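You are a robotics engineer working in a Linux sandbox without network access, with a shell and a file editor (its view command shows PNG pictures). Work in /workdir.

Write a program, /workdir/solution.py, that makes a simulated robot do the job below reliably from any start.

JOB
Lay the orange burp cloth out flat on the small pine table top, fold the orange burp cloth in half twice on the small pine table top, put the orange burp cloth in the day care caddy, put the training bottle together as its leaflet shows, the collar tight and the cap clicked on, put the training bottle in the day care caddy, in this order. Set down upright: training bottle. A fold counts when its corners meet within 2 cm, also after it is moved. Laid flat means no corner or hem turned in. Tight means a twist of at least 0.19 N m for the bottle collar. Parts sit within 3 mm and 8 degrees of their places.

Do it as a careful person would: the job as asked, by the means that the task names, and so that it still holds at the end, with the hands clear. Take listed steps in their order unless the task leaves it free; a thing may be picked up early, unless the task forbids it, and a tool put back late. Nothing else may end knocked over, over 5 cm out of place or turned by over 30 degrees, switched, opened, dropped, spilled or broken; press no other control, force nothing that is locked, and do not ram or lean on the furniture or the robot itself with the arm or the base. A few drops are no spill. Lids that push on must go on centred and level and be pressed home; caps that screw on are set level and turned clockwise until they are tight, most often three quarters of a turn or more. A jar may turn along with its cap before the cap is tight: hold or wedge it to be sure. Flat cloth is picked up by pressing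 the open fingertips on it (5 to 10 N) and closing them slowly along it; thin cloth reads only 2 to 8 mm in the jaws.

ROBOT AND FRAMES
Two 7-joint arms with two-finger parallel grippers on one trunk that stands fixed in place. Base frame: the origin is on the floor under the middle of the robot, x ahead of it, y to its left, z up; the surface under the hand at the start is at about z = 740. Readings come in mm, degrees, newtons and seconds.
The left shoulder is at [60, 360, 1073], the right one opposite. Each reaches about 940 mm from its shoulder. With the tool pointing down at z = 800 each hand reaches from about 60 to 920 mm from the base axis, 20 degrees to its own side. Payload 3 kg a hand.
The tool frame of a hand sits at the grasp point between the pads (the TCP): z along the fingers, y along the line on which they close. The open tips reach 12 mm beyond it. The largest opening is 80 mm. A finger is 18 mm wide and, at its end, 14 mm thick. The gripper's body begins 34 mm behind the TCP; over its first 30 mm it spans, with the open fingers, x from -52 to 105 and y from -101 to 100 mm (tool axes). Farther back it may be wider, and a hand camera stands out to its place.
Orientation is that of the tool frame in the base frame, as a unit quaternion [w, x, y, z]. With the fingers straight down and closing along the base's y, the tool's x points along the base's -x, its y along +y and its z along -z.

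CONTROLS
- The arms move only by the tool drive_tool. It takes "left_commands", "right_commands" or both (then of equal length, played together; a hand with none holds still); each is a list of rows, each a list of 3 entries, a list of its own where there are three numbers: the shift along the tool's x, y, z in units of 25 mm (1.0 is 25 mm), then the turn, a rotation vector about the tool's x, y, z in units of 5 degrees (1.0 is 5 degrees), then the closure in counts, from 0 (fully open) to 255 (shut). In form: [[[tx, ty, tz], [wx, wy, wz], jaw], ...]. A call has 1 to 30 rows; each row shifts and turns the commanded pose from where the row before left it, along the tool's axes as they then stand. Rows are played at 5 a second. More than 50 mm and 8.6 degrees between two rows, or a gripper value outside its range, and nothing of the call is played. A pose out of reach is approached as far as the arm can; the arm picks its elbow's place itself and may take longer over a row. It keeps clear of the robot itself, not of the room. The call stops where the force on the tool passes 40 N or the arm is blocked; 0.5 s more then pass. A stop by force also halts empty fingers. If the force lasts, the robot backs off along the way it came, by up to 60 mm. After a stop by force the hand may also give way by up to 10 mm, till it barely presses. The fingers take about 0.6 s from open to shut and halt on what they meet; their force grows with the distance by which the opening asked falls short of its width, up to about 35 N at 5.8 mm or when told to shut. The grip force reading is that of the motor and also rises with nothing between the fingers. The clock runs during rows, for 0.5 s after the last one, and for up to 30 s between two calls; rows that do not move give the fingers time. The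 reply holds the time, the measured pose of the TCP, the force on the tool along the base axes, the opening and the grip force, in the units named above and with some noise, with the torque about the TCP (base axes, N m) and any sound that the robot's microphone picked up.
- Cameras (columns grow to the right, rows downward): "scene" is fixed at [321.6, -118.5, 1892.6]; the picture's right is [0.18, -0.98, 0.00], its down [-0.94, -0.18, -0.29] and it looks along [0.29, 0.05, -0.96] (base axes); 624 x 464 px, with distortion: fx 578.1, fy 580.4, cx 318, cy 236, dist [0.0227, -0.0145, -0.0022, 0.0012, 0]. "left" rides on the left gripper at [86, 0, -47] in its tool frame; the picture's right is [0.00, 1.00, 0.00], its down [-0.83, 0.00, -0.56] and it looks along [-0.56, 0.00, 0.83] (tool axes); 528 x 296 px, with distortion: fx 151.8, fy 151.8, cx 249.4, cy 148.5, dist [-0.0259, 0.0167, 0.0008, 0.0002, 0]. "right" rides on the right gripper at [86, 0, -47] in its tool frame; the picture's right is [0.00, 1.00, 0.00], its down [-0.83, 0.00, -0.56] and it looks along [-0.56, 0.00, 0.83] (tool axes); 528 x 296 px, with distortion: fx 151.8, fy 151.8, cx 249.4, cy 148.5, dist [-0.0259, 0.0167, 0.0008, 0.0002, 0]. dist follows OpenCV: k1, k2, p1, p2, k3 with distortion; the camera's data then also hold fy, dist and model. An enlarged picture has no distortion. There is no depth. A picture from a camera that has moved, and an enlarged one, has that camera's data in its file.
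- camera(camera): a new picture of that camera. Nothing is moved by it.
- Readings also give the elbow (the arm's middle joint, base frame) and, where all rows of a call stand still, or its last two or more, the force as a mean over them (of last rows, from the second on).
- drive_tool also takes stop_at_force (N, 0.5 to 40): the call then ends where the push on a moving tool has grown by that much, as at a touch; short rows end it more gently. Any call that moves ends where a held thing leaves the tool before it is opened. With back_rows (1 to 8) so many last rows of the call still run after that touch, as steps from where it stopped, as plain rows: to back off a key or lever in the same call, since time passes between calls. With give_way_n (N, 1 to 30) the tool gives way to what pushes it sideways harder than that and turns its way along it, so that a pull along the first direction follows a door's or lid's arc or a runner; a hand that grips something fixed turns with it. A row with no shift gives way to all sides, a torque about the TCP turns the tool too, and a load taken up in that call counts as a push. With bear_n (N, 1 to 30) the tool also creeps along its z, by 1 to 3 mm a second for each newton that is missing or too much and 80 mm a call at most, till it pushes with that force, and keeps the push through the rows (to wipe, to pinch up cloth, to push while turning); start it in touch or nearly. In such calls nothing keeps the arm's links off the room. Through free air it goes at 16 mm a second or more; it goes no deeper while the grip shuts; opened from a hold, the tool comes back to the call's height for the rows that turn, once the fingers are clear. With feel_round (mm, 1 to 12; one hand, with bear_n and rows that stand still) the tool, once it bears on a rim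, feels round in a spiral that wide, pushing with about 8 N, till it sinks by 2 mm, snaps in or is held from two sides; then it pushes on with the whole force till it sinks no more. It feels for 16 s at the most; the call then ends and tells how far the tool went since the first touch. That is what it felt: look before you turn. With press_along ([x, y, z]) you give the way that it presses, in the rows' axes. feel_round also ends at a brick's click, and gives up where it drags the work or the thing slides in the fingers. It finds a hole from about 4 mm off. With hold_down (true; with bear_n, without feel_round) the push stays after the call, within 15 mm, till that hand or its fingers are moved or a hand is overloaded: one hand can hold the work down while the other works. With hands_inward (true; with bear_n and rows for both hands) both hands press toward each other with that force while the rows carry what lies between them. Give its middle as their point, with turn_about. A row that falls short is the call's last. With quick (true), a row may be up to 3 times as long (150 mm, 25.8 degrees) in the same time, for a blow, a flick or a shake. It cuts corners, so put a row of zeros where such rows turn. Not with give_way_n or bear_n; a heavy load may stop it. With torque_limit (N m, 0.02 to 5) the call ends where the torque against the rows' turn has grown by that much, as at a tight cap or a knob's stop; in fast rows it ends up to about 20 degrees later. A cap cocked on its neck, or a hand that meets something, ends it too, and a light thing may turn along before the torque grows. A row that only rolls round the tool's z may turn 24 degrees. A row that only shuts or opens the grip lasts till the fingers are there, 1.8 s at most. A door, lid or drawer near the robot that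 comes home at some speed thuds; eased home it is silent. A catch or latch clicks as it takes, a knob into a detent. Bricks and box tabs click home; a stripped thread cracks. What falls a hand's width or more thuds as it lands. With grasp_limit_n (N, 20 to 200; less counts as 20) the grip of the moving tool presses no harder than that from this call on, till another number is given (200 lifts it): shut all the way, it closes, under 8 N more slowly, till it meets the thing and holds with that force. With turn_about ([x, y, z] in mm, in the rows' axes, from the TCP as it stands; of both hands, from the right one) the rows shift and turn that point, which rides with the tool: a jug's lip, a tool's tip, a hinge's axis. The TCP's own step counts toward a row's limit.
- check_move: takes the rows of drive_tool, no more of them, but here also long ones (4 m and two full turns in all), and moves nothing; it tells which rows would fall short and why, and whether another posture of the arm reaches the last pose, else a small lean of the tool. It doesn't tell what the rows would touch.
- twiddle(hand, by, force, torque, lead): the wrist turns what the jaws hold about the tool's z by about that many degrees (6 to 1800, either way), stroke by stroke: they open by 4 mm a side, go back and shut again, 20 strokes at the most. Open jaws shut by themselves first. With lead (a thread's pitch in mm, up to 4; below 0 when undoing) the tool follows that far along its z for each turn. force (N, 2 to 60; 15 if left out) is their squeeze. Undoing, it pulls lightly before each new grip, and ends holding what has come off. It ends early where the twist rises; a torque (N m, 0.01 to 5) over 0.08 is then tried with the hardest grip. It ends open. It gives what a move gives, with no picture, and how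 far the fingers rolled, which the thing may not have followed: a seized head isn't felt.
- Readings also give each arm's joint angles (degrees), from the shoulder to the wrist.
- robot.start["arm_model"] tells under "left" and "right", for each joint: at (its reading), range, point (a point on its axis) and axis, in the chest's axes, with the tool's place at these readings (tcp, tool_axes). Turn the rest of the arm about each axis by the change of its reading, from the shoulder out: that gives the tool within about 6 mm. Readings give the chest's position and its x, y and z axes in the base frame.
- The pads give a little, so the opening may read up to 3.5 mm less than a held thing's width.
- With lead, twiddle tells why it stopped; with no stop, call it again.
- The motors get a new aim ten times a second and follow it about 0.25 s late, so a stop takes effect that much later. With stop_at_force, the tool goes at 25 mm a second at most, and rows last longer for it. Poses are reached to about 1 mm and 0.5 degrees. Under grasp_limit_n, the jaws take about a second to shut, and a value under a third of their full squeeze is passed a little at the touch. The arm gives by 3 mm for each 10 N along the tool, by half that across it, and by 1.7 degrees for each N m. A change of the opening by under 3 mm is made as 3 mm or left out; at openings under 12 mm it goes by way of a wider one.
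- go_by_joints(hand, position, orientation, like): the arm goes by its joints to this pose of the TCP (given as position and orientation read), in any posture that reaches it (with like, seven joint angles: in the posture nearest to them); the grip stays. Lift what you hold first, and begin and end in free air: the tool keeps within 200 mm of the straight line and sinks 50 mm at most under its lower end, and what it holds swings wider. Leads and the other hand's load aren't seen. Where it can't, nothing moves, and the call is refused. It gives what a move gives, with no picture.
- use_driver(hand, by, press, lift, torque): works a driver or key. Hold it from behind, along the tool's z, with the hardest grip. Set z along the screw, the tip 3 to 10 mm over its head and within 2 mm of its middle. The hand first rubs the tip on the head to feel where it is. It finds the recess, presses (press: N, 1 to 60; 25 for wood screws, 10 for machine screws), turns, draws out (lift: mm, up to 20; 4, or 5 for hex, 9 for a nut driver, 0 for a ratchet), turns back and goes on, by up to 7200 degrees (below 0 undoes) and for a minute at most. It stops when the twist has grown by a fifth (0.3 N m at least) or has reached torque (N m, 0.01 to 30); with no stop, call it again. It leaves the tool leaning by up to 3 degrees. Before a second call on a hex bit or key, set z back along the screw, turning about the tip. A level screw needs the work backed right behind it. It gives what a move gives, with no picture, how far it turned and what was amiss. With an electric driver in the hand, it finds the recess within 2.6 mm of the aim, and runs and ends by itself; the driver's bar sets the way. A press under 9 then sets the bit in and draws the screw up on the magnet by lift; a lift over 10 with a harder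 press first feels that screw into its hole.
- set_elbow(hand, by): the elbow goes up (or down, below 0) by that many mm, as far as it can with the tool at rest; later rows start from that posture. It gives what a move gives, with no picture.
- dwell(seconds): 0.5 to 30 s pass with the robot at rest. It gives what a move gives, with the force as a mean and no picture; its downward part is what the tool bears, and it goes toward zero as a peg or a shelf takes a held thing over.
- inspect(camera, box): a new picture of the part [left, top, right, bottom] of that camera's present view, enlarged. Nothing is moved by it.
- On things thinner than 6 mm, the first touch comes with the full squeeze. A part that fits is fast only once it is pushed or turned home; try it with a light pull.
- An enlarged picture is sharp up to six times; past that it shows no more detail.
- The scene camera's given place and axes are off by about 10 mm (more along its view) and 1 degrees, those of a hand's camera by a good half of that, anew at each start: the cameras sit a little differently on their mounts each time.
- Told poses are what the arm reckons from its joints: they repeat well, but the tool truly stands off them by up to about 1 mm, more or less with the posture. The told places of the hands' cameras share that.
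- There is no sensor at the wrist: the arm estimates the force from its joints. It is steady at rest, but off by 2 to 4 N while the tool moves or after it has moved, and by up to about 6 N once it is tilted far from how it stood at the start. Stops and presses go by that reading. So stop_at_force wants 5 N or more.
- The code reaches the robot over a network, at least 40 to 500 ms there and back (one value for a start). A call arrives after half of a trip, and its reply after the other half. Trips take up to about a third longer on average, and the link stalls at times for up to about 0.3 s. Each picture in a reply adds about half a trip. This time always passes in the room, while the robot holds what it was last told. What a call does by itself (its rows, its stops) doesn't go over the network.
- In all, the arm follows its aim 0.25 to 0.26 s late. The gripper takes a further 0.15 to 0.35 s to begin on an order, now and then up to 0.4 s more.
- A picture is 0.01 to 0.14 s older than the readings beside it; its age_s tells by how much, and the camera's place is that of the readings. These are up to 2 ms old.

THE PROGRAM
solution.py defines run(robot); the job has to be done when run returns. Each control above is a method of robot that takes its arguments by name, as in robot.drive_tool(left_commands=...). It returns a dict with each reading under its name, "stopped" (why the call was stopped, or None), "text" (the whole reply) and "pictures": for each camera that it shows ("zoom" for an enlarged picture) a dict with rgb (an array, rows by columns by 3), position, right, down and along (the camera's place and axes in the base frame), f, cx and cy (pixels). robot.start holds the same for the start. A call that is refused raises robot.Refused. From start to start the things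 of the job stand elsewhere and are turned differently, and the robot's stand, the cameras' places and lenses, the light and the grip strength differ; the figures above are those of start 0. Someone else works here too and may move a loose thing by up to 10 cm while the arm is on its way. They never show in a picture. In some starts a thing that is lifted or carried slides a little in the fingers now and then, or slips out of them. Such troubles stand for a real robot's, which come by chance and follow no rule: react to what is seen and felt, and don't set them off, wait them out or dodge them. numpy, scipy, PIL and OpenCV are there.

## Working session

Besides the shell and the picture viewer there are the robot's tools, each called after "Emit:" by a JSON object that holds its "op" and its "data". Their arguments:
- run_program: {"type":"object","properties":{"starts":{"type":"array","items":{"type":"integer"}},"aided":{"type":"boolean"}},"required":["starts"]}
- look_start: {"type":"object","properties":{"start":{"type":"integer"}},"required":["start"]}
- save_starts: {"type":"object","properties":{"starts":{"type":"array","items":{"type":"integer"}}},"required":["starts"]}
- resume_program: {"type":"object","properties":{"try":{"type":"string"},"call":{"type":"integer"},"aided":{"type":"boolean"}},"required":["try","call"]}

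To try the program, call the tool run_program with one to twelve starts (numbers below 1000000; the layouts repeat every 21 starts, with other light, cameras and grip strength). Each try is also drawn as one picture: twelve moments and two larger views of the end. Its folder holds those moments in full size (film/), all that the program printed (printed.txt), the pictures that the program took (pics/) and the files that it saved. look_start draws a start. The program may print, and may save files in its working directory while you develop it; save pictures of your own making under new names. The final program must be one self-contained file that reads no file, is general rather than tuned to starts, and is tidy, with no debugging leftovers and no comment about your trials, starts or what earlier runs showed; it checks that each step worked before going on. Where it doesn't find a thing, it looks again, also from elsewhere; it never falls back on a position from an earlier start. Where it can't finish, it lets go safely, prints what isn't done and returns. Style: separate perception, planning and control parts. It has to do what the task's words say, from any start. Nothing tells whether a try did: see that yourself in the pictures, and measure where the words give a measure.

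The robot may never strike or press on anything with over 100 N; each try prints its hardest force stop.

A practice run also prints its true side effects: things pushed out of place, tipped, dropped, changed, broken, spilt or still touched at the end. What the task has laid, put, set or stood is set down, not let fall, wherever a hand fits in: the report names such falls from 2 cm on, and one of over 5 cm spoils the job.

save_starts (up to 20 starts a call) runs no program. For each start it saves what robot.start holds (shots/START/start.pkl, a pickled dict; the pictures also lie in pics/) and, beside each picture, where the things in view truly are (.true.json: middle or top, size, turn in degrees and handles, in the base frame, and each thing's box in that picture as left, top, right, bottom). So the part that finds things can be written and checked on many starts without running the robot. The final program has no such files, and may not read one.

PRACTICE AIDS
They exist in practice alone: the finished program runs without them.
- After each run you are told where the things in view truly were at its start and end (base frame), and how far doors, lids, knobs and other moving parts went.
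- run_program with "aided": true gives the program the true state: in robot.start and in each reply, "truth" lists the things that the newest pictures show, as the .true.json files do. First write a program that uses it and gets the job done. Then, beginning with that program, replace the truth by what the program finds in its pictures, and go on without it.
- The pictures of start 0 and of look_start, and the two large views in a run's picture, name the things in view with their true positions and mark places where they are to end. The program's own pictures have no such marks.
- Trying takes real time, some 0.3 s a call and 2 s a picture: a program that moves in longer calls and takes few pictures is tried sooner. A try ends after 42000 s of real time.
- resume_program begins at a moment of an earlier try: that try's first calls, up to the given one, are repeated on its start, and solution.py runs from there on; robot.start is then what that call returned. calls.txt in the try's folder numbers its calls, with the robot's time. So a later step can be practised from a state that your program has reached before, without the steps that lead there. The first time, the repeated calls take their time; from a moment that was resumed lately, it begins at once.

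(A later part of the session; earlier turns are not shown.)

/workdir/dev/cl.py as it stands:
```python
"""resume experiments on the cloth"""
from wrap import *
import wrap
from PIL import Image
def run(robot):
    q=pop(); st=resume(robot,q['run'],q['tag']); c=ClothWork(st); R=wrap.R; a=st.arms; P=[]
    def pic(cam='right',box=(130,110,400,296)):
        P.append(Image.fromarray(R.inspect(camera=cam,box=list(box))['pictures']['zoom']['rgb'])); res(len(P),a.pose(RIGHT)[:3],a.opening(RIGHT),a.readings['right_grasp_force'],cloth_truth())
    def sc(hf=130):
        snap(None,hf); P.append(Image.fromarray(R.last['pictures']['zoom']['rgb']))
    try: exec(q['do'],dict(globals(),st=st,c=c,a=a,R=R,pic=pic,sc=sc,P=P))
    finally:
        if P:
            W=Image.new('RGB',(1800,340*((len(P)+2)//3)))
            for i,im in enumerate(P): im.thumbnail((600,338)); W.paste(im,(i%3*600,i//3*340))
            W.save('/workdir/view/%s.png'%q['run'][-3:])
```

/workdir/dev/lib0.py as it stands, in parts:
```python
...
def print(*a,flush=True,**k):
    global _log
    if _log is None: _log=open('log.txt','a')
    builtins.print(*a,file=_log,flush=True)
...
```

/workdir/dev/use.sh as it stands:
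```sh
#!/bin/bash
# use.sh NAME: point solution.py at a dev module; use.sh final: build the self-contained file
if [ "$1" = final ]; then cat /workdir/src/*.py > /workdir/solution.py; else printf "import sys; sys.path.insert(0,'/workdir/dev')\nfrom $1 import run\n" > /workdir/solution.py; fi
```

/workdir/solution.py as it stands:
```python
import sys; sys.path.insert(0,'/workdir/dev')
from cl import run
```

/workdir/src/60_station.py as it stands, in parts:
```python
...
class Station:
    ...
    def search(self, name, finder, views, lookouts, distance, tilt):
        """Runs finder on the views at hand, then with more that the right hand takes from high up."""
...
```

```bash
cd /workdir/dev; cat t_plan.py; cat /tmp/after.txt | sed 's/in 2[0-9,/-]*//g' | cut -c1-200; grep -h "find_leaflet" ../runs/1[3-6]*_start*/steps.log | head -0; for d in ../runs/*_start*; do s=${d##*start}; s=${s%%[^0-9]*}; if [ $((s%21)) = 10 ] && [ -f $d/steps.log ]; then echo $d $(grep -h "find_leaflet" $d/steps.log | cut -c1-120) $(grep -h "hover_over left cap" $d/steps.log | cut -c1-120); fi; done
```

```text
"""offline planning test on the layouts (and shuffled ones)"""
from devlib import *; import layouts
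K=build(); globals().update({k:v for k,v in K.__dict__.items() if not k.startswith('__')})
NM=dict(zip(PARTS,['training bottle','name band','handle ring','air vent','bottle nipple','bottle collar','travel cap']))
LEAF={0:(920.8,-24.1,-2.1),2:(991.3,-43.7,8.6),8:(999.5,-159.9,-4.1),13:(940.9,46.7,-3.8)}
def scene_of(s,rng=None):
    T=layouts.load(s); c=np.array(T['small pine table top']['top'][:2]); L=T.get('bottle leaflet')
    lf=Box(np.array(L['centre'][:2]),LEAFLET_SIZE,L['yaw']+90) if L else Box(np.array(LEAF[s][:2]),LEAFLET_SIZE,LEAF[s][2]) if s in LEAF else Box(c+[200,20],LEAFLET_SIZE,0)
    sc=Scene(Box(c,TABLE_SIZE),Box(np.array(T['day care caddy']['centre'][:2]),CADDY_SIZE,T['day care caddy']['yaw']+90),lf,{p:np.array(T[NM[p]]['centre'][:2]) for p in PARTS},handles=T['handle ring']['yaw'])
    C=np.array(T['orange burp cloth']['own_corners'])[:,:2]
    if rng is not None:
        T2=layouts.load(rng.integers(21)); c2=np.array(T2['small pine table top']['top'][:2])
        for _ in range(100):
            sc.places={p:np.array(T2[NM[p]]['centre'][:2])-c2+c+rng.normal(0,8,2) for p in PARTS}
            if min(lf.distance(v)-p.span for p,v in sc.places.items())>10: break
            T2=layouts.load(rng.integers(21)); c2=np.array(T2['small pine table top']['top'][:2])
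        sc.handles=rng.uniform(0,180)
    return sc,C
def grasp(sc,part,place,pitches=PITCHES):
    p=plan_grasp(sc,LEFT,part,place,-90,pitches,sc.handles if sc.ring_z(part) else None)
    if p is None or p[1]<1: raise Trouble(f'{part.name} unreachable {p and p[1]} at {place}')
    return p
def shift(sc,part,choose,out):
    g=grasp(sc,part,sc.places[part]); pitch=g[0][4:]@heading(g[0][3]); to=choose()
    p=plan_grasp(sc,LEFT,part,to,g[0][3],[pitch])
    if p is None: raise Trouble(f'{part.name} no set-down pitch {pitch} at {to}')
    out.append('%s p%d r%d/%d'%(part.name.split()[-1],pitch,min(g[1],99),min(p[1],99)))
    if part is RING: sc.handles+=p[0][3]-g[0][3]
    sc.places[part]=to
class Sim(BottleWork):
    def __init__(s,sc,out): s.scene=sc; s.out=out; s.station=types.SimpleNamespace(rest=lambda *a:0)
    def shift(s,part,choose): shift(s.scene,part,lambda:choose(s.scene,part),s.out)
def trial(sc,C,out):
    Sim(sc,out).clear_cloth_zone()
    flat=plan_flat_cloth(sc)
    cl=Cloth(C,0,Box(C.mean(0),CLOTH_SIZE),find_corners(C))
    w=plan_spreading(sc,cl,flat); out.append('first %s'%[(int(np.linalg.norm(cl.corners-w[h][0][:2],axis=1).argmin()),int(np.linalg.norm(w[h][1][:2]-w[h][0][:2]))) for h in w])
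    for f in (1,.5):
      c2=Cloth(C,0,flat,flat.corners+(cl.corners-flat.corners)*f)
      out.append('in '+'/'.join('-' if (w:=plan_corner_pull(sc,h,c2,flat,i)) is None else '%d,%d,%d'%(np.linalg.norm(w[0][:2]-c2.corners[i])+.5,w[0][3],np.hypot(*w[0][4:])+.5) for h,i in((RIGHT,0),(LEFT,2))+((RIGHT,1),(LEFT,3))*(f<1)))
    w=plan_first_fold(sc,Cloth(flat.corners,0,flat,flat.corners)); out.append('lean%d/%d'%(abs(w[LEFT][0][5]),abs(w[RIGHT][0][5])))
    sc.cloth_on_table=False; shift(sc,BOTTLE,lambda:plan_bench(sc,BOTTLE),out); out.append('bench%s'%sc.places[BOTTLE].round())
    for part in PARTS[1:]:
        p=plan_grasp(sc,LEFT,part,sc.places[part],0.0,[0],sc.handles if sc.ring_z(part) else None)
        if p is None or p[1]<5: shift(sc,part,lambda:plan_parking(sc,part),out)
        g=grasp(sc,part,sc.places[part],[0])
        if g[1]<6: out.append('%s tight %.0f'%(part.name,g[1]))
        del sc.places[part]; sc.fitted+=(part,)
    sc.places[WHOLE]=sc.places.pop(BOTTLE)
    fc=Box(sc.caddy.centre+[40,16],np.array([186,136.]))
    r=plan_standing_in(sc.caddy,Cloth(fc.corners,0,fc,fc.corners))
    p=plan_grasp(sc,RIGHT,WHOLE,sc.places[WHOLE],90,[r[4]],sc.handles); out.append('pack p%d %s'%(r[4],p and int(min(99,p[1]))))
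if __name__=='__main__':
    N=int(sys.argv[1]) if len(sys.argv)>1 else 0; bad=0
    for i in range(N or 21):
        sc,C=scene_of(i%21,np.random.default_rng(i) if N else None); out=[]
        try: trial(sc,C,out); ok=1
        except Trouble as e: out.append('!!! '+str(e)); bad+=1; ok=0
        if not(N and ok): print(i,sc.table.centre.astype(int),*out,flush=True)
    print('bad',bad)
0 [710 -82] bottle p0 r95/65 ring p0 r42/29 first [(2, 101)]   lean0/16 bottle p0 r65/99 bench[535.   0.] pack p0 99
1 [760 -82] bottle p0 r82/55 first [(2, 131)]   lean0/16 bottle p0 r55/99 bench[585.   0.] pack p0 99
2 [810 -32] bottle p0 r59/70 collar p0 r26/27 band p0 r25/26 first [(2, 59)]   lean0/16 bottle p0 r70/99 bench[595.   0.] pack p0 99
3 [ 710 -133] nipple p0 r41/30 ring p0 r56/61 band p0 r31/21 first [(2, 105)]   lean0/16 bottle p0 r30/99 bench[535.   0.] pack p0 99
4 [760 -32] nipple p0 r54/49 collar p0 r29/24 first [(2, 94)]   lean0/16 bottle p0 r51/99 bench[585.   0.] pack p0 99
5 [610 -82] ring p0 r25/25 band p0 r26/23 first [(2, 151)]   lean0/16 bottle p0 r91/99 bench[455.   0.] vent p6 r29/29 pack p7 99
6 [710 -83] ring p0 r30/25 first [(2, 134)]   lean0/16 bottle p0 r88/99 bench[535.   0.] pack p0 99
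7 [710 -82] bottle p0 r68/71 nipple p0 r37/37 first [(2, 118)]   lean0/16 bottle p0 r71/99 bench[535.   0.] pack p0 99
8 [ 810 -132] band p0 r29/23 first [(0, 157)]   lean0/16 bottle p0 r90/92 bench[595.   0.] cap p-6 r68/88 pack p0 99
9 [760 -33] bottle p0 r79/51 vent p0 r27/27 first [(2, 129)]   lean0/16 bottle p0 r51/99 bench[585.   0.] cap p6 r26/25 pack p0 99
10 [610 -83] bottle p0 r63/68 nipple p0 r26/35 first [(2, 171)]   lean0/16 bottle p0 r67/99 bench[455.   0.] ring p13 r25/44 !!! cap unreachable 0.0 at [800. 190.]
11 [610 -82] band p0 r26/27 first [(2, 160)]   lean0/16 bottle p-14 r45/99 bench[455.   0.] ring p14 r22/48 pack p7 99
12 [ 710 -133] bottle p0 r50/82 cap p0 r25/28 ring p0 r24/52 first [(2, 88)]   lean8/16 bottle p0 r82/83 bench[535.   0.] band p-7 r9/26 collar p-20 r38/27 pack p0 99
13 [710 -33] bottle p0 r70/45 nipple p0 r37/30 band p0 r26/23 first [(2, 120)]   lean0/16 bottle p0 r45/99 bench[535.   0.] pack p0 99
14 [710 -83] nipple p0 r39/30 band p0 r26/30 first [(0, 160)]   lean0/16 bottle p-7 r60/99 bench[535.   0.] pack p0 99
15 [760 -82] bottle p0 r81/60 nipple p0 r54/50 vent p0 r27/27 first [(2, 126)]   lean0/16 bottle p0 r60/99 bench[585.   0.] pack p0 99
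16 [710 -82] bottle p0 r88/82 nipple p0 r37/37 first [(2, 133)]   lean0/16 bottle p0 r82/99 bench[535.   0.] pack p0 99
17 [710 -33] bottle p0 r69/56 collar p0 r34/27 first [(2, 119)]   lean0/16 bottle p0 r56/99 bench[535.   0.] nipple p-20 r41/59 pack p0 99
18 [610 -82] bottle p0 r75/97 collar p0 r27/20 vent p0 r60/35 first [(2, 150)]   lean0/16 bottle p0 r93/99 bench[455.   0.] ring p26 r34/25 pack p7 99
19 [710 -82] bottle p0 r63/65 ring p0 r54/48 band p0 r27/30 first [(2, 64)]   lean0/16 bottle p0 r65/99 bench[535.   0.] pack p0 99
20 [ 660 -132] bottle p0 r60/68 first [(2, 144)]   lean0/16 bottle p0 r67/93 bench[485.   0.] pack p0 99
bad 1
../runs/100_start220 16 find_leaflet Box[611.4 -82.9][720. 935.]0.0 -> Box[ 829.2 -111.1][192. 420.]2.6 434 hover_over left cap (0) -> [800.2 189.9 768. -87.9 0. -0. ]
../runs/117_start241 16 find_leaflet Box[611. -82.3][720. 935.]0.0 -> Box[828.1 -95.8][192. 420.]2.2 482 hover_over left cap (0) -> [800.5 189.2 768. -88. 0. -0. ]
../runs/131_start262 16 find_leaflet Box[610.2 -81.3][720. 935.]0.0 -> Box[827.3 -94.2][192. 420.]2.9 556 hover_over left cap (0) -> [800.4 187.9 768. -88. 0. -0. ]
../runs/163_start283 16 find_leaflet Box[610.1 -82.6][720. 935.]0.0 -> Box[827.9 -95.4][192. 420.]2.5 617 hover_over left cap (0) -> [800.1 188.9 768. -88. 0. -0. ] 647 hover_over left cap (0) -> [800.5 188.6 768. -88. 0. -0. ]
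../runs/168_start304 16 find_leaflet Box[611.2 -82.9][720. 935.]0.0 -> Box[827. -96.5][192. 420.]2.6 494 hover_over left cap (0) -> [801.2 189.1 768. -88. 0. -0. ] 575 ! hover_over left cap (0 7 -7 14 -14 20 -20 27 34 41) the cap cannot be reached 575 ! hover_over left cap (0) the cap cannot be reached
../runs/170_start304 5 hover_over left cap (0) -> [800.9 188.9 768. -88. 0. -0. ] 36 ! hover_over left cap (0 7 -7 14 -14 20 -20 27 34 41) the cap cannot be reached 36 ! hover_over left cap (0) the cap cannot be reached
```

```bash
cd /workdir/dev; python - <<'E'
import glob,re,collections,numpy as np
D=collections.defaultdict(list)
for d in glob.glob('../runs/*_start*'):
    s=int(re.search(r'start(\d+)',d).group(1))
    try: t=open(d+'/steps.log').read()
    except: continue
    m=re.search(r'find_leaflet .*-> Box\[\s*([-\d.]+)\s+([-\d.]+)\s*\]\[192. 420.\]([-\d.]+)',t)
    if m: D[s%21].append([float(x) for x in m.groups()])
L={k:tuple(np.median(v,0).round(1).tolist()) for k,v in sorted(D.items())}
for k in L: print(k,L[k],np.ptp(D[k],axis=0).round(),len(D[k]))
s=open('t_plan.py').read()
s=re.sub(r'LEAF=\{.*\}','LEAF='+repr(L),s); open('t_plan.py','w').write(s)
E
python t_plan.py | sed 's/in 2[0-9,/-]*//g' | cut -c1-200 | grep -n "p-\?[1-9]\|bad"
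```

```text
0 (923.0, -24.2, -2.1) [3. 4. 1.] 8
1 (956.9, -80.0, -6.1) [ 4. 14.  1.] 7
2 (993.4, -41.8, 8.4) [ 9. 16.  1.] 8
3 (934.4, -119.8, 6.9) [ 2. 11.  1.] 6
4 (963.7, -8.0, -2.8) [ 4. 17.  0.] 8
5 (850.3, 11.6, 1.2) [3. 2. 0.] 7
6 (946.0, -2.8, 2.2) [ 2. 10.  1.] 8
7 (943.4, -107.6, -2.8) [ 1. 13.  1.] 8
8 (998.0, -154.7, -4.1) [ 5. 20.  1.] 13
9 (956.6, -81.6, -11.0) [7. 4. 1.] 6
10 (827.9, -95.8, 2.6) [ 2. 17.  1.] 5
11 (814.2, -124.8, 2.2) [ 3. 12.  0.] 10
12 (944.6, -134.5, -1.8) [ 3. 13.  0.] 5
13 (941.6, 46.0, -4.1) [3. 2. 1.] 6
14 (883.8, -140.4, -1.5) [ 3. 16.  0.] 6
15 (964.0, -15.1, 0.2) [6. 4. 1.] 5
16 (951.3, -115.3, 2.6) [3. 8. 0.] 5
17 (902.4, -66.4, 4.5) [3. 3. 1.] 5
18 (795.7, -151.6, -6.1) [3. 4. 1.] 11
19 (948.1, -11.4, -0.5) [1. 2. 1.] 3
20 (851.1, -178.6, -9.1) [3. 7. 0.] 5
6:5 [610 -82] ring p0 r25/25 band p0 r26/23 first [(2, 151)]   lean0/16 bottle p0 r91/99 bench[455.   0.] vent p6 r29/29 pack p7 99
9:8 [ 810 -132] band p0 r29/23 first [(0, 157)]   lean0/16 bottle p0 r90/92 bench[595.   0.] cap p-6 r62/83 pack p0 99
10:9 [760 -33] bottle p0 r79/51 vent p0 r27/27 first [(2, 129)]   lean0/16 bottle p0 r51/99 bench[585.   0.] cap p6 r26/25 pack p0 99
11:10 [610 -83] bottle p0 r63/68 nipple p0 r27/29 first [(2, 179)]   lean0/16 bottle p0 r67/99 bench[455.   0.] ring p13 r25/44 pack p7 99
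12:11 [610 -82] band p0 r26/27 first [(2, 160)]   lean0/16 bottle p-14 r45/99 bench[455.   0.] ring p14 r22/48 pack p7 99
13:12 [ 710 -133] bottle p0 r50/82 cap p0 r25/28 ring p0 r24/52 first [(2, 88)]   lean8/16 bottle p0 r82/83 bench[535.   0.] band p-7 r26/25 collar p-13 r34/45 pack p0 99
15:14 [710 -83] nipple p0 r39/30 band p0 r26/30 first [(0, 160)]   lean0/16 bottle p-7 r60/99 bench[535.   0.] pack p0 99
18:17 [710 -33] bottle p0 r69/56 collar p0 r34/27 first [(2, 119)]   lean0/16 bottle p0 r56/99 bench[535.   0.] nipple p-20 r41/59 pack p0 99
19:18 [610 -82] bottle p0 r75/97 collar p0 r27/20 vent p0 r60/35 first [(2, 150)]   lean0/16 bottle p0 r93/99 bench[455.   0.] ring p26 r34/25 pack p7 99
22:bad 0
```

```bash
cd /workdir; awk 'length>120' src/*.py; dev/use.sh final; python -c "import ast;ast.parse(open('solution.py').read())"; wc -l solution.py; cp -r src data/src_ctx18a
```

```text
2137 solution.py
```

Emit:
{"op": "run_program", "data": {"starts": [306,307,308,309,310,311,312,313,314,315,316,317]}}

```text
start 306: the program ran to its end; ended at 1249 s after 702 calls; force stops 0; side effects: none; picture: runs/171_start306/film.png
truly, at the start (base frame, mm): orange burp cloth middle [585.0, -121.0, 751.0], its own corners [[493.0, -222.0, 741.0], [731.0, -282.0, 746.0], [679.0, -16.0, 741.0], [439.0, 41.0, 742.0]], 61% lying open; small pine table top top [710.0, -132.0, 740.0], turned 90.0 degrees; day caddy top [570.0, -445.0, 744.0], turned -90.0 degrees; training bottle middle [559.0, 125.0, 789.0], turned -122.0 degrees; name band middle [785.0, 65.0, 749.0], turned -173.0 degrees; handle ring middle [436.0, 135.0, 757.0], turned 164.0 degrees; air vent middle [631.0, 283.0, 751.0], turned -68.0 degrees; bottle nipple middle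 [504.0, 237.0, 758.0], turned 50.0 degrees; bottle collar middle [869.0, 213.0, 752.0], turned -157.0 degrees; travel cap middle [679.0, 85.0, 761.0], turned 44.0 degrees; day care caddy middle [570.0, -445.0, 770.0], turned -90.0 degrees; lemon bar middle [500.0, 433.0, 754.0], turned -89.0 degrees
truly, at the end (base frame, mm): orange burp cloth middle [580.0, -443.0, 747.0], its own corners [[490.0, -382.0, 746.0], [488.0, -382.0, 745.0], [491.0, -385.0, 748.0], [485.0, -381.0, 747.0]], 27% lying open; small pine table top top [710.0, -132.0, 740.0], turned 90.0 degrees; day caddy top [570.0, -445.0, 744.0], turned -90.0 degrees; training bottle middle [447.0, -448.0, 793.0], turned 101.0 degrees; name band middle [446.0, -449.0, 758.0], turned 17.0 degrees; handle ring middle [446.0, -448.0, 839.0], turned -5.0 degrees; bottle collar middle [447.0, -448.0, 842.0], turned 40.0 degrees; travel cap middle [447.0, -448.0, 870.0], turned -10.0 degrees; lemon bar middle [500.0, 433.0, 754.0], turned -89.0 degrees; day care caddy middle [570.0, -445.0, 770.0], turned -90.0 degrees; fudge brownie middle [500.0, 508.0, 754.0], turned -87.0 degrees; small baking sheet middle [555.0, 470.0, 746.0], turned -90.0 degrees; chocolate chip blondie middle [610.0, 433.0, 754.0], turned -93.0 degrees; raspberry bar middle [610.0, 508.0, 754.0], turned -91.0 degrees
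truly, parts that move: brown pizza box inner wall turns from 90 (shut) to 0 (open) degrees: -0 at the start, -0 to -0 on the way, -0 at the end; brown pizza box left front ear turns from 90 (shut) to 0 (open) degrees: -0 at the start, -0 to -0 on the way, -0 at the end; brown pizza box wall top turns from 90 (shut) to 0 (open) degrees: -0 at the start, -0 to -0 on the way, -0 at the end; brown pizza box front wall turns from 90 (shut) to 0 (open) degrees: -0 at the start, -0 to -0 on the way, -0 at the end; brown pizza box right front ear turns from 90 (shut) to 0 (open) degrees: -0 at the start, -0 to -0 on the way, -0 at the end
The job is done.

start 307: the program ran to its end; ended at 922 s after 563 calls; force stops 0; side effects: none; picture: runs/171_start307/film.png
truly, at the start (base frame, mm): orange burp cloth middle [556.0, -43.0, 751.0], its own corners [[452.0, -134.0, 744.0], [684.0, -219.0, 746.0], [660.0, 51.0, 741.0], [428.0, 133.0, 742.0]], 60% lying open; small pine table top top [710.0, -32.0, 740.0], turned 90.0 degrees; day caddy top [570.0, -345.0, 744.0], turned -90.0 degrees; training bottle middle [569.0, 264.0, 789.0], turned -131.0 degrees; name band middle [652.0, 155.0, 749.0], turned -127.0 degrees; handle ring middle [458.0, 305.0, 757.0], turned -78.0 degrees; air vent middle [766.0, 267.0, 751.0], turned -74.0 degrees; bottle nipple middle [493.0, 175.0, 758.0], turned -95.0 degrees; bottle collar middle [600.0, 369.0, 752.0], turned 12.0 degrees; travel cap middle [763.0, 345.0, 761.0], turned -23.0 degrees; day care caddy middle [570.0, -345.0, 770.0], turned -90.0 degrees; chocolate chip blondie middle [610.0, 533.0, 754.0], turned -93.0 degrees; lemon bar middle [500.0, 533.0, 754.0], turned -89.0 degrees; small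 baking sheet middle [555.0, 570.0, 746.0], turned -90.0 degrees
truly, at the end (base frame, mm): orange burp cloth middle [587.0, -342.0, 747.0], its own corners [[494.0, -285.0, 745.0], [493.0, -290.0, 745.0], [491.0, -289.0, 748.0], [489.0, -281.0, 747.0]], 27% lying open; small pine table top top [710.0, -32.0, 740.0], turned 90.0 degrees; day caddy top [570.0, -345.0, 744.0], turned -90.0 degrees; training bottle middle [446.0, -348.0, 793.0], turned 119.0 degrees; name band middle [446.0, -348.0, 758.0], turned 22.0 degrees; handle ring middle [446.0, -348.0, 839.0], turned -179.0 degrees; bottle nipple middle [446.0, -348.0, 863.0], turned 157.0 degrees; bottle collar middle [446.0, -348.0, 842.0], turned 104.0 degrees; travel cap middle [446.0, -348.0, 870.0], turned -81.0 degrees; day care caddy middle [570.0, -345.0, 770.0], turned -90.0 degrees; lemon bar middle [500.0, 533.0, 754.0], turned -89.0 degrees; fudge brownie middle [500.0, 608.0, 754.0], turned -87.0 degrees; chocolate chip blondie middle [610.0, 533.0, 754.0], turned -93.0 degrees; small baking sheet middle [555.0, 570.0, 746.0], turned -90.0 degrees
The job is done.

start 308: the program ran to its end; ended at 965 s after 584 calls; force stops 0; side effects: none; picture: runs/171_start308/film.png
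truly, at the start (base frame, mm): orange burp cloth middle [629.0, -56.0, 751.0], its own corners [[536.0, -158.0, 741.0], [773.0, -219.0, 746.0], [724.0, 48.0, 741.0], [485.0, 107.0, 742.0]], 61% lying open; small pine table top top [710.0, -82.0, 740.0], turned 90.0 degrees; day caddy top [570.0, -395.0, 744.0], turned -90.0 degrees; training bottle middle [846.0, 275.0, 789.0], turned 49.0 degrees; name band middle [564.0, 142.0, 749.0], turned 95.0 degrees; handle ring middle [457.0, 260.0, 757.0], turned -81.0 degrees; air vent middle [542.0, 219.0, 751.0], turned -109.0 degrees; bottle nipple middle [411.0, 132.0, 758.0], turned -76.0 degrees; bottle collar middle [728.0, 118.0, 752.0], turned 86.0 degrees; travel cap middle [735.0, 286.0, 761.0], turned 0.0 degrees; chocolate chip blondie middle [610.0, 483.0, 754.0], turned -93.0 degrees; lemon bar middle [500.0, 483.0, 754.0], turned -89.0 degrees; small baking sheet middle [555.0, 520.0, 746.0], turned -90.0 degrees; raspberry bar middle [610.0, 558.0, 754.0], turned -91.0 degrees; bottle leaflet middle [881.0, -146.0, 873.0], turned -92.0 degrees; fudge brownie middle [500.0, 558.0, 754.0], turned -87.0 degrees
truly, at the end (base frame, mm): orange burp cloth middle [585.0, -392.0, 746.0], its own corners [[489.0, -333.0, 745.0], [489.0, -334.0, 745.0], [497.0, -336.0, 747.0], [494.0, -329.0, 746.0]], 27% lying open; small pine table top top [710.0, -82.0, 740.0], turned 90.0 degrees; day caddy top [570.0, -395.0, 744.0], turned -90.0 degrees; training bottle middle [446.0, -398.0, 793.0], turned -51.0 degrees; name band middle [445.0, -398.0, 758.0], turned 7.0 degrees; handle ring middle [446.0, -398.0, 839.0], turned 179.0 degrees; air vent middle [446.0, -398.0, 843.0], turned 134.0 degrees; bottle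 collar middle [446.0, -398.0, 842.0], turned -41.0 degrees; travel cap middle [446.0, -398.0, 870.0], turned -53.0 degrees; day care caddy middle [570.0, -395.0, 770.0], turned -90.0 degrees; lemon bar middle [500.0, 483.0, 754.0], turned -89.0 degrees; fudge brownie middle [500.0, 558.0, 754.0], turned -87.0 degrees; small baking sheet middle [555.0, 520.0, 746.0], turned -90.0 degrees; chocolate chip blondie middle [610.0, 483.0, 754.0], turned -93.0 degrees; raspberry bar middle [610.0, 558.0, 754.0], turned -91.0 degrees; bottle leaflet middle [881.0, -146.0, 873.0], turned -92.0 degrees
The job is done.

start 309: the program ran to its end; ended at 940 s after 540 calls; force stops 0; side effects: none; picture: runs/171_start309/film.png
truly, at the start (base frame, mm): orange burp cloth middle [606.0, -102.0, 751.0], its own corners [[505.0, -196.0, 741.0], [737.0, -275.0, 746.0], [709.0, -6.0, 741.0], [475.0, 71.0, 742.0]], 59% lying open; small pine table top top [760.0, -82.0, 740.0], turned 90.0 degrees; day caddy top [620.0, -395.0, 744.0], turned -90.0 degrees; training bottle middle [621.0, 231.0, 789.0], turned 8.0 degrees; name band middle [774.0, 111.0, 749.0], turned 20.0 degrees; handle ring middle [487.0, 285.0, 757.0], turned -90.0 degrees; air vent middle [473.0, 146.0, 751.0], turned 128.0 degrees; bottle nipple middle [608.0, 148.0, 758.0], turned 151.0 degrees; bottle collar middle [636.0, 323.0, 752.0], turned -114.0 degrees; travel cap middle [807.0, 231.0, 761.0], turned -62.0 degrees; lemon bar middle [550.0, 483.0, 754.0], turned -89.0 degrees; chocolate chip blondie middle [660.0, 483.0, 754.0], turned -93.0 degrees; small baking sheet middle [605.0, 520.0, 746.0], turned -90.0 degrees; day care caddy middle [620.0, -395.0, 770.0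], turned -90.0 degrees; fudge brownie middle [550.0, 558.0, 754.0], turned -87.0 degrees; raspberry bar middle [660.0, 558.0, 754.0], turned -91.0 degrees
truly, at the end (base frame, mm): orange burp cloth middle [630.0, -394.0, 746.0], its own corners [[537.0, -333.0, 745.0], [535.0, -334.0, 745.0], [543.0, -338.0, 748.0], [538.0, -332.0, 746.0]], 27% lying open; small pine table top top [760.0, -82.0, 740.0], turned 90.0 degrees; day caddy top [620.0, -395.0, 744.0], turned -90.0 degrees; training bottle middle [495.0, -399.0, 793.0], turned -91.0 degrees; name band middle [495.0, -399.0, 758.0], turned 178.0 degrees; handle ring middle [495.0, -399.0, 839.0], turned 179.0 degrees; air vent middle [495.0, -399.0, 843.0], turned 34.0 degrees; bottle nipple middle [495.0, -399.0, 863.0], turned 62.0 degrees; bottle collar middle [495.0, -399.0, 842.0], turned -12.0 degrees; travel cap middle [495.0, -399.0, 869.0], turned -147.0 degrees; day care caddy middle [620.0, -395.0, 770.0], turned -90.0 degrees; lemon bar middle [550.0, 483.0, 754.0], turned -89.0 degrees; fudge brownie middle [550.0, 558.0, 754.0], turned -87.0 degrees; small baking sheet middle [605.0, 520.0, 746.0], turned -90.0 degrees; chocolate chip blondie middle [660.0, 483.0, 754.0], turned -93.0 degrees
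The job is done.

start 310: the program ran to its end; ended at 974 s after 638 calls; force stops 0; side effects: none; picture: runs/171_start310/film.png
truly, at the start (base frame, mm): orange burp cloth middle [563.0, -112.0, 751.0], its own corners [[468.0, -212.0, 741.0], [704.0, -277.0, 746.0], [660.0, -10.0, 741.0], [422.0, 53.0, 742.0]], 60% lying open; small pine table top top [710.0, -83.0, 740.0], turned 90.0 degrees; day caddy top [570.0, -395.0, 744.0], turned -90.0 degrees; training bottle middle [642.0, 142.0, 789.0], turned -60.0 degrees; name band middle [778.0, 101.0, 749.0], turned 35.0 degrees; handle ring middle [475.0, 239.0, 757.0], turned 166.0 degrees; air vent middle [464.0, 346.0, 751.0], turned 78.0 degrees; bottle nipple middle [476.0, 145.0, 758.0], turned 165.0 degrees; bottle collar middle [590.0, 269.0, 752.0], turned 18.0 degrees; travel cap middle [753.0, 310.0, 761.0], turned 30.0 degrees; day care caddy middle [570.0, -395.0, 770.0], turned -90.0 degrees; lemon bar middle [500.0, 483.0, 754.0], turned -89.0 degrees; chocolate chip blondie middle [610.0, 483.0, 754.0], turned -93.0 degrees
truly, at the end (base frame, mm): orange burp cloth middle [584.0, -398.0, 747.0], its own corners [[490.0, -337.0, 746.0], [491.0, -338.0, 745.0], [497.0, -335.0, 748.0], [494.0, -330.0, 746.0]], 27% lying open; small pine table top top [710.0, -83.0, 740.0], turned 90.0 degrees; day caddy top [570.0, -395.0, 744.0], turned -90.0 degrees; training bottle middle [445.0, -396.0, 793.0], turned -162.0 degrees; name band middle [445.0, -396.0, 758.0], turned -118.0 degrees; handle ring middle [445.0, -396.0, 839.0], turned 0.0 degrees; bottle nipple middle [445.0, -396.0, 863.0], turned -171.0 degrees; bottle collar middle [445.0, -396.0, 842.0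], turned -116.0 degrees; travel cap middle [445.0, -396.0, 870.0], turned -29.0 degrees; day care caddy middle [570.0, -395.0, 770.0], turned -90.0 degrees; lemon bar middle [500.0, 483.0, 754.0], turned -89.0 degrees; fudge brownie middle [500.0, 558.0, 754.0], turned -87.0 degrees; small baking sheet middle [555.0, 520.0, 746.0], turned -90.0 degrees; chocolate chip blondie middle [610.0, 483.0, 754.0], turned -93.0 degrees; raspberry bar middle [610.0, 558.0, 754.0], turned -91.0 degrees
The job is done.

start 311: the program ran to its end; ended at 907 s after 537 calls; force stops 0; side effects: none; picture: runs/171_start311/film.png
truly, at the start (base frame, mm): orange burp cloth middle [599.0, -58.0, 751.0], its own corners [[517.0, -169.0, 741.0], [760.0, -205.0, 746.0], [683.0, 55.0, 741.0], [438.0, 88.0, 742.0]], 60% lying open; small pine table top top [710.0, -33.0, 740.0], turned 90.0 degrees; day caddy top [570.0, -345.0, 744.0], turned -90.0 degrees; training bottle middle [622.0, 214.0, 789.0], turned 67.0 degrees; name band middle [742.0, 233.0, 749.0], turned -68.0 degrees; handle ring middle [391.0, 377.0, 757.0], turned 31.0 degrees; air vent middle [411.0, 252.0, 751.0], turned -122.0 degrees; bottle nipple middle [876.0, 249.0, 758.0], turned -173.0 degrees; bottle collar middle [511.0, 201.0, 752.0], turned 62.0 degrees; travel cap middle [571.0, 375.0, 761.0], turned 60.0 degrees; lemon bar middle [500.0, 532.0, 754.0], turned -89.0 degrees; chocolate chip blondie middle [610.0, 532.0, 754.0], turned -93.0 degrees; day care caddy middle [570.0, -345.0, 770.0], turned -90.0 degrees; small baking sheet middle [555.0, 570.0, 746.0], turned -90.0 degrees; bottle leaflet middle [899.0, -71.0, 873.0], turned -85.0 degrees; fudge brownie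 middle [500.0, 608.0, 754.0], turned -87.0 degrees
truly, at the end (base frame, mm): orange burp cloth middle [579.0, -346.0, 747.0], its own corners [[486.0, -285.0, 746.0], [487.0, -289.0, 745.0], [488.0, -290.0, 748.0], [485.0, -282.0, 747.0]], 27% lying open; small pine table top top [710.0, -33.0, 740.0], turned 90.0 degrees; day caddy top [570.0, -345.0, 744.0], turned -90.0 degrees; training bottle middle [445.0, -349.0, 793.0], turned -17.0 degrees; name band middle [445.0, -349.0, 758.0], turned -135.0 degrees; handle ring middle [445.0, -349.0, 839.0], turned 175.0 degrees; bottle collar middle [445.0, -349.0, 842.0], turned -39.0 degrees; travel cap middle [445.0, -349.0, 870.0], turned 29.0 degrees; day care caddy middle [570.0, -345.0, 770.0], turned -90.0 degrees; lemon bar middle [500.0, 532.0, 754.0], turned -89.0 degrees; fudge brownie middle [500.0, 608.0, 754.0], turned -87.0 degrees; chocolate chip blondie middle [610.0, 532.0, 754.0], turned -93.0 degrees; small baking sheet middle [555.0, 570.0, 746.0], turned -90.0 degrees
The job is done.

start 312: the program ran to its end; ended at 1381 s after 718 calls; force stops 0; side effects: none; picture: runs/171_start312/film.png
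truly, at the start (base frame, mm): orange burp cloth middle [413.0, -72.0, 751.0], its own corners [[318.0, -171.0, 741.0], [557.0, -235.0, 745.0], [509.0, 31.0, 741.0], [269.0, 91.0, 742.0]], 60% lying open; small pine table top top [610.0, -82.0, 740.0], turned 90.0 degrees; day caddy top [470.0, -395.0, 744.0], turned -90.0 degrees; training bottle middle [541.0, 211.0, 789.0], turned -7.0 degrees; name band middle [765.0, 264.0, 749.0], turned -86.0 degrees; handle ring middle [308.0, 289.0, 757.0], turned 73.0 degrees; air vent middle [415.0, 147.0, 751.0], turned 150.0 degrees; bottle nipple middle [642.0, 163.0, 758.0], turned -101.0 degrees; bottle collar middle [315.0, 158.0, 752.0], turned -32.0 degrees; travel cap middle [793.0, 166.0, 761.0], turned 102.0 degrees; day care caddy middle [470.0, -395.0, 770.0], turned -90.0 degrees; bottle leaflet middle [794.0, -157.0, 873.0], turned -96.0 degrees; chocolate chip blondie middle [510.0, 483.0, 754.0], turned -93.0 degrees; lemon bar middle [400.0, 483.0, 754.0], turned -89.0 degrees
truly, at the end (base frame, mm): orange burp cloth middle [480.0, -394.0, 746.0], its own corners [[384.0, -335.0, 746.0], [386.0, -336.0, 745.0], [390.0, -339.0, 747.0], [388.0, -331.0, 746.0]], 26% lying open; small pine table top top [610.0, -82.0, 740.0], turned 90.0 degrees; day caddy top [470.0, -395.0, 744.0], turned -90.0 degrees; training bottle middle [347.0, -398.0, 793.0], turned -120.0 degrees; name band middle [347.0, -398.0, 758.0], turned 160.0 degrees; handle ring middle [347.0, -399.0, 839.0], turned -179.0 degrees; air vent middle [347.0, -399.0, 843.0], turned 60.0 degrees; bottle nipple middle [347.0, -399.0, 863.0], turned 168.0 degrees; bottle collar middle [347.0, -398.0, 842.0], turned -2.0 degrees; travel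 cap middle [347.0, -398.0, 870.0], turned 59.0 degrees; lemon bar middle [400.0, 483.0, 754.0], turned -89.0 degrees; day care caddy middle [470.0, -395.0, 770.0], turned -90.0 degrees; chocolate chip blondie middle [510.0, 483.0, 754.0], turned -93.0 degrees; small baking sheet middle [455.0, 520.0, 746.0], turned -90.0 degrees; fudge brownie middle [400.0, 558.0, 754.0], turned -87.0 degrees; bottle leaflet middle [794.0, -157.0, 873.0], turned -96.0 degrees
truly, parts that move: brown pizza box inner wall turns from 90 (shut) to 0 (open) degrees: -0 at the start, -0 to -0 on the way, -0 at the end
The job is done.

start 313: the program ran to its end; ended at 969 s after 584 calls; force stops 0; side effects: none; picture: runs/171_start313/film.png
truly, at the start (base frame, mm): orange burp cloth middle [588.0, -47.0, 751.0], its own corners [[495.0, -147.0, 741.0], [732.0, -209.0, 746.0], [683.0, 58.0, 741.0], [444.0, 117.0, 743.0]], 60% lying open; small pine table top top [710.0, -83.0, 740.0], turned 90.0 degrees; day caddy top [570.0, -395.0, 744.0], turned -90.0 degrees; training bottle middle [528.0, 190.0, 789.0], turned -166.0 degrees; name band middle [654.0, 95.0, 749.0], turned 82.0 degrees; handle ring middle [398.0, 199.0, 757.0], turned -121.0 degrees; air vent middle [493.0, 342.0, 751.0], turned -48.0 degrees; bottle nipple middle [623.0, 209.0, 758.0], turned -128.0 degrees; bottle collar middle [608.0, 298.0, 752.0], turned 83.0 degrees; travel cap middle [765.0, 359.0, 761.0], turned 167.0 degrees; day care caddy middle [570.0, -395.0, 770.0], turned -90.0 degrees; lemon bar middle [500.0, 483.0, 754.0], turned -89.0 degrees; chocolate chip blondie middle [610.0, 483.0, 754.0], turned -93.0 degrees; small baking sheet middle [555.0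, 520.0, 746.0], turned -90.0 degrees; bottle leaflet middle [945.0, -7.0, 873.0], turned -91.0 degrees
truly, at the end (base frame, mm): orange burp cloth middle [579.0, -399.0, 746.0], its own corners [[488.0, -334.0, 746.0], [489.0, -337.0, 745.0], [494.0, -335.0, 748.0], [491.0, -330.0, 747.0]], 27% lying open; small pine table top top [710.0, -83.0, 740.0], turned 90.0 degrees; day caddy top [570.0, -395.0, 744.0], turned -90.0 degrees; training bottle middle [444.0, -399.0, 793.0], turned 93.0 degrees; name band middle [444.0, -399.0, 758.0], turned 4.0 degrees; handle ring middle [445.0, -399.0, 839.0], turned 174.0 degrees; bottle collar middle [444.0, -399.0, 842.0], turned -90.0 degrees; travel cap middle [444.0, -399.0, 869.0], turned 117.0 degrees; day care caddy middle [570.0, -395.0, 770.0], turned -90.0 degrees; lemon bar middle [500.0, 483.0, 754.0], turned -89.0 degrees; fudge brownie middle [500.0, 558.0, 754.0], turned -87.0 degrees; small baking sheet middle [555.0, 520.0, 746.0], turned -90.0 degrees; chocolate chip blondie middle [610.0, 483.0, 754.0], turned -93.0 degrees; raspberry bar middle [610.0, 558.0, 754.0], turned -91.0 degrees
The job is done.

start 314: the program ran to its end; ended at 1124 s after 615 calls; force stops 0; side effects: none; picture: runs/171_start314/film.png
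truly, at the start (base frame, mm): orange burp cloth middle [495.0, -150.0, 751.0], its own corners [[394.0, -243.0, 741.0], [629.0, -320.0, 744.0], [597.0, -52.0, 741.0], [361.0, 22.0, 742.0]], 61% lying open; small pine table top top [660.0, -133.0, 740.0], turned 90.0 degrees; day caddy top [520.0, -445.0, 744.0], turned -90.0 degrees; training bottle middle [531.0, 114.0, 789.0], turned 40.0 degrees; name band middle [636.0, 301.0, 749.0], turned -3.0 degrees; handle ring middle [411.0, 173.0, 757.0], turned 125.0 degrees; air vent middle [464.0, 328.0, 751.0], turned 31.0 degrees; bottle nipple middle [535.0, 222.0, 758.0], turned 61.0 degrees; bottle collar middle [640.0, 193.0, 752.0], turned 113.0 degrees; travel cap middle [796.0, 252.0, 761.0], turned 17.0 degrees; day care caddy middle [520.0, -445.0, 770.0], turned -90.0 degrees; chocolate chip blondie middle [560.0, 432.0, 754.0], turned -93.0 degrees; lemon bar middle [450.0, 432.0, 754.0], turned -89.0 degrees; bottle leaflet middle [848.0, -187.0, 873.0], turned -99.0 degrees
truly, at the end (base frame, mm): orange burp cloth middle [529.0, -448.0, 747.0], its own corners [[438.0, -385.0, 745.0], [437.0, -389.0, 745.0], [442.0, -388.0, 748.0], [437.0, -382.0, 746.0]], 26% lying open; small pine table top top [660.0, -133.0, 740.0], turned 90.0 degrees; day caddy top [520.0, -445.0, 744.0], turned -90.0 degrees; training bottle middle [395.0, -448.0, 793.0], turned -68.0 degrees; name band middle [395.0, -448.0, 758.0], turned 68.0 degrees; handle ring middle [395.0, -449.0, 839.0], turned -4.0 degrees; bottle collar middle [395.0, -448.0, 842.0], turned -12.0 degrees; travel cap middle [395.0, -448.0, 869.0], turned -39.0 degrees; lemon bar middle [450.0, 432.0, 754.0], turned -89.0 degrees; day care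 caddy middle [520.0, -445.0, 770.0], turned -90.0 degrees; fudge brownie middle [450.0, 507.0, 754.0], turned -87.0 degrees; small baking sheet middle [505.0, 470.0, 746.0], turned -90.0 degrees; chocolate chip blondie middle [560.0, 432.0, 754.0], turned -93.0 degrees; raspberry bar middle [560.0, 507.0, 754.0], turned -91.0 degrees; bottle leaflet middle [848.0, -187.0, 873.0], turned -99.0 degrees; brown pizza box inner wall middle [510.0, 641.0, 741.0], turned to -0.0 degrees (shut 90.0, open 0.0)
truly, parts that move: brown pizza box inner wall turns from 90 (shut) to 0 (open) degrees: -0 at the start, -0 to -0 on the way, -0 at the end
The job is done.

start 315: the program ran to its end; ended at 972 s after 559 calls; force stops 0; side effects: none; picture: runs/171_start315/film.png
truly, at the start (base frame, mm): orange burp cloth middle [529.0, -68.0, 751.0], its own corners [[441.0, -174.0, 741.0], [679.0, -225.0, 745.0], [620.0, 39.0, 741.0], [379.0, 89.0, 742.0]], 60% lying open; small pine table top top [710.0, -82.0, 740.0], turned 90.0 degrees; day caddy top [570.0, -395.0, 744.0], turned -90.0 degrees; training bottle middle [588.0, 118.0, 789.0], turned 34.0 degrees; name band middle [740.0, 122.0, 749.0], turned 53.0 degrees; handle ring middle [458.0, 172.0, 757.0], turned 69.0 degrees; air vent middle [418.0, 339.0, 751.0], turned -42.0 degrees; bottle nipple middle [567.0, 296.0, 758.0], turned 58.0 degrees; bottle collar middle [659.0, 233.0, 752.0], turned 110.0 degrees; travel cap middle [829.0, 279.0, 761.0], turned -152.0 degrees; day care caddy middle [570.0, -395.0, 770.0], turned -90.0 degrees; bottle leaflet middle [922.0, -21.0, 873.0], turned -92.0 degrees; lemon bar middle [500.0, 483.0, 754.0], turned -89.0 degrees; chocolate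 chip blondie middle [610.0, 483.0, 754.0], turned -93.0 degrees
truly, at the end (base frame, mm): orange burp cloth middle [578.0, -394.0, 747.0], its own corners [[487.0, -336.0, 746.0], [487.0, -336.0, 745.0], [490.0, -333.0, 749.0], [480.0, -332.0, 748.0]], 28% lying open; small pine table top top [710.0, -82.0, 740.0], turned 90.0 degrees; day caddy top [570.0, -395.0, 744.0], turned -90.0 degrees; training bottle middle [443.0, -398.0, 793.0], turned -71.0 degrees; name band middle [443.0, -398.0, 758.0], turned -95.0 degrees; handle ring middle [443.0, -398.0, 839.0], turned -1.0 degrees; bottle collar middle [443.0, -398.0, 842.0], turned -25.0 degrees; travel cap middle [443.0, -398.0, 869.0], turned 145.0 degrees; day care caddy middle [570.0, -395.0, 770.0], turned -90.0 degrees; lemon bar middle [500.0, 483.0, 754.0], turned -89.0 degrees; fudge brownie middle [500.0, 558.0, 754.0], turned -87.0 degrees; small baking sheet middle [555.0, 520.0, 746.0], turned -90.0 degrees; chocolate chip blondie middle [610.0, 483.0, 754.0], turned -93.0 degrees; raspberry bar middle [610.0, 558.0, 754.0], turned -91.0 degrees
The job is done.

start 316: the program ran to its end; ended at 1030 s after 593 calls; force stops 0; side effects: none; picture: runs/171_start316/film.png
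truly, at the start (base frame, mm): orange burp cloth middle [664.0, -87.0, 751.0], its own corners [[559.0, -175.0, 741.0], [785.0, -267.0, 745.0], [772.0, 3.0, 741.0], [542.0, 93.0, 742.0]], 60% lying open; small pine table top top [760.0, -82.0, 740.0], turned 90.0 degrees; day caddy top [620.0, -395.0, 744.0], turned -90.0 degrees; training bottle middle [644.0, 123.0, 789.0], turned -90.0 degrees; name band middle [821.0, 211.0, 749.0], turned -139.0 degrees; handle ring middle [440.0, 296.0, 757.0], turned -94.0 degrees; air vent middle [556.0, 187.0, 751.0], turned -126.0 degrees; bottle nipple middle [464.0, 176.0, 758.0], turned -54.0 degrees; bottle collar middle [561.0, 299.0, 752.0], turned -146.0 degrees; travel cap middle [712.0, 297.0, 761.0], turned -85.0 degrees; day care caddy middle [620.0, -395.0, 770.0], turned -90.0 degrees; lemon bar middle [550.0, 483.0, 754.0], turned -89.0 degrees; chocolate chip blondie middle [660.0, 483.0, 754.0], turned -93.0 degrees; small baking sheet middle [605.0, 520.0, 746.0], turned -90.0 degrees; fudge brownie middle [550.0, 558.0, 754.0], turned -87.0 degrees; raspberry bar middle [660.0, 558.0, 754.0], turned -91.0 degrees
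truly, at the end (base frame, mm): orange burp cloth middle [633.0, -396.0, 747.0], its own corners [[540.0, -340.0, 745.0], [539.0, -341.0, 745.0], [543.0, -340.0, 748.0], [538.0, -335.0, 747.0]], 26% lying open; small pine table top top [760.0, -82.0, 740.0], turned 90.0 degrees; day caddy top [620.0, -395.0, 744.0], turned -90.0 degrees; training bottle middle [497.0, -397.0, 793.0], turned 13.0 degrees; name band middle [498.0, -397.0, 758.0], turned 87.0 degrees; handle ring middle [498.0, -397.0, 839.0], turned -3.0 degrees; air vent middle [498.0, -397.0, 843.0], turned 89.0 degrees; bottle nipple middle [497.0, -397.0, 863.0], turned 166.0 degrees; bottle collar middle [497.0, -397.0, 842.0], turned 9.0 degrees; travel cap middle [497.0, -397.0, 869.0], turned 175.0 degrees; day care caddy middle [620.0, -395.0, 770.0], turned -90.0 degrees; lemon bar middle [550.0, 483.0, 754.0], turned -89.0 degrees; fudge brownie middle [550.0, 558.0, 754.0], turned -87.0 degrees; small baking sheet middle [605.0, 520.0, 746.0], turned -90.0 degrees; chocolate chip blondie middle [660.0, 483.0, 754.0], turned -93.0 degrees
truly, parts that move: brown pizza box inner wall turns from 90 (shut) to 0 (open) degrees: -0 at the start, -0 to -0 on the way, -0 at the end; brown pizza box wall top turns from 90 (shut) to 0 (open) degrees: -0 at the start, -0 to -0 on the way, -0 at the end; brown pizza box right front ear turns from 90 (shut) to 0 (open) degrees: -0 at the start, -0 to -0 on the way, -0 at the end
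The job is done.

start 317: the program ran to its end; ended at 1063 s after 581 calls; force stops 0; side effects: none; picture: runs/171_start317/film.png
truly, at the start (base frame, mm): orange burp cloth middle [690.0, 0.0, 751.0], its own corners [[612.0, -114.0, 741.0], [858.0, -138.0, 746.0], [768.0, 117.0, 741.0], [522.0, 138.0, 742.0]], 60% lying open; small pine table top top [810.0, -32.0, 740.0], turned 90.0 degrees; day caddy top [670.0, -345.0, 744.0], turned -90.0 degrees; training bottle middle [731.0, 284.0, 789.0], turned -76.0 degrees; name band middle [779.0, 174.0, 749.0], turned -108.0 degrees; handle ring middle [498.0, 272.0, 757.0], turned -50.0 degrees; air vent middle [686.0, 387.0, 751.0], turned -135.0 degrees; bottle nipple middle [822.0, 292.0, 758.0], turned -51.0 degrees; bottle collar middle [635.0, 176.0, 752.0], turned 114.0 degrees; travel cap middle [545.0, 410.0, 761.0], turned -78.0 degrees; lemon bar middle [600.0, 533.0, 754.0], turned -89.0 degrees; day care caddy middle [670.0, -345.0, 770.0], turned -90.0 degrees; chocolate chip blondie middle [710.0, 533.0, 754.0], turned -93.0 degrees; small baking sheet middle [655.0, 570.0, 746.0], turned -90.0 degrees; fudge brownie middle [600.0, 608.0, 754.0], turned -87.0 degrees; bottle leaflet middle [992.0, -46.0, 873.0], turned -82.0 degrees
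truly, at the end (base frame, mm): orange burp cloth middle [679.0, -341.0, 747.0], its own corners [[585.0, -283.0, 746.0], [585.0, -284.0, 745.0], [587.0, -288.0, 748.0], [585.0, -278.0, 747.0]], 26% lying open; small pine table top top [810.0, -32.0, 740.0], turned 90.0 degrees; day caddy top [670.0, -345.0, 744.0], turned -90.0 degrees; training bottle middle [545.0, -347.0, 793.0], turned -174.0 degrees; name band middle [546.0, -347.0, 758.0], turned -15.0 degrees; handle ring middle [546.0, -347.0, 839.0], turned -179.0 degrees; bottle collar middle [545.0, -347.0, 842.0], turned -38.0 degrees; travel cap middle [545.0, -347.0, 869.0], turned -138.0 degrees; day care caddy middle [670.0, -345.0, 770.0], turned -90.0 degrees; lemon bar middle [600.0, 533.0, 754.0], turned -89.0 degrees
truly, parts that move: brown pizza box inner wall turns from 90 (shut) to 0 (open) degrees: -0 at the start, -0 to -0 on the way, -0 at the end; brown pizza box wall top turns from 90 (shut) to 0 (open) degrees: -0 at the start, -0 to -0 on the way, -0 at the end
The job is done.
```

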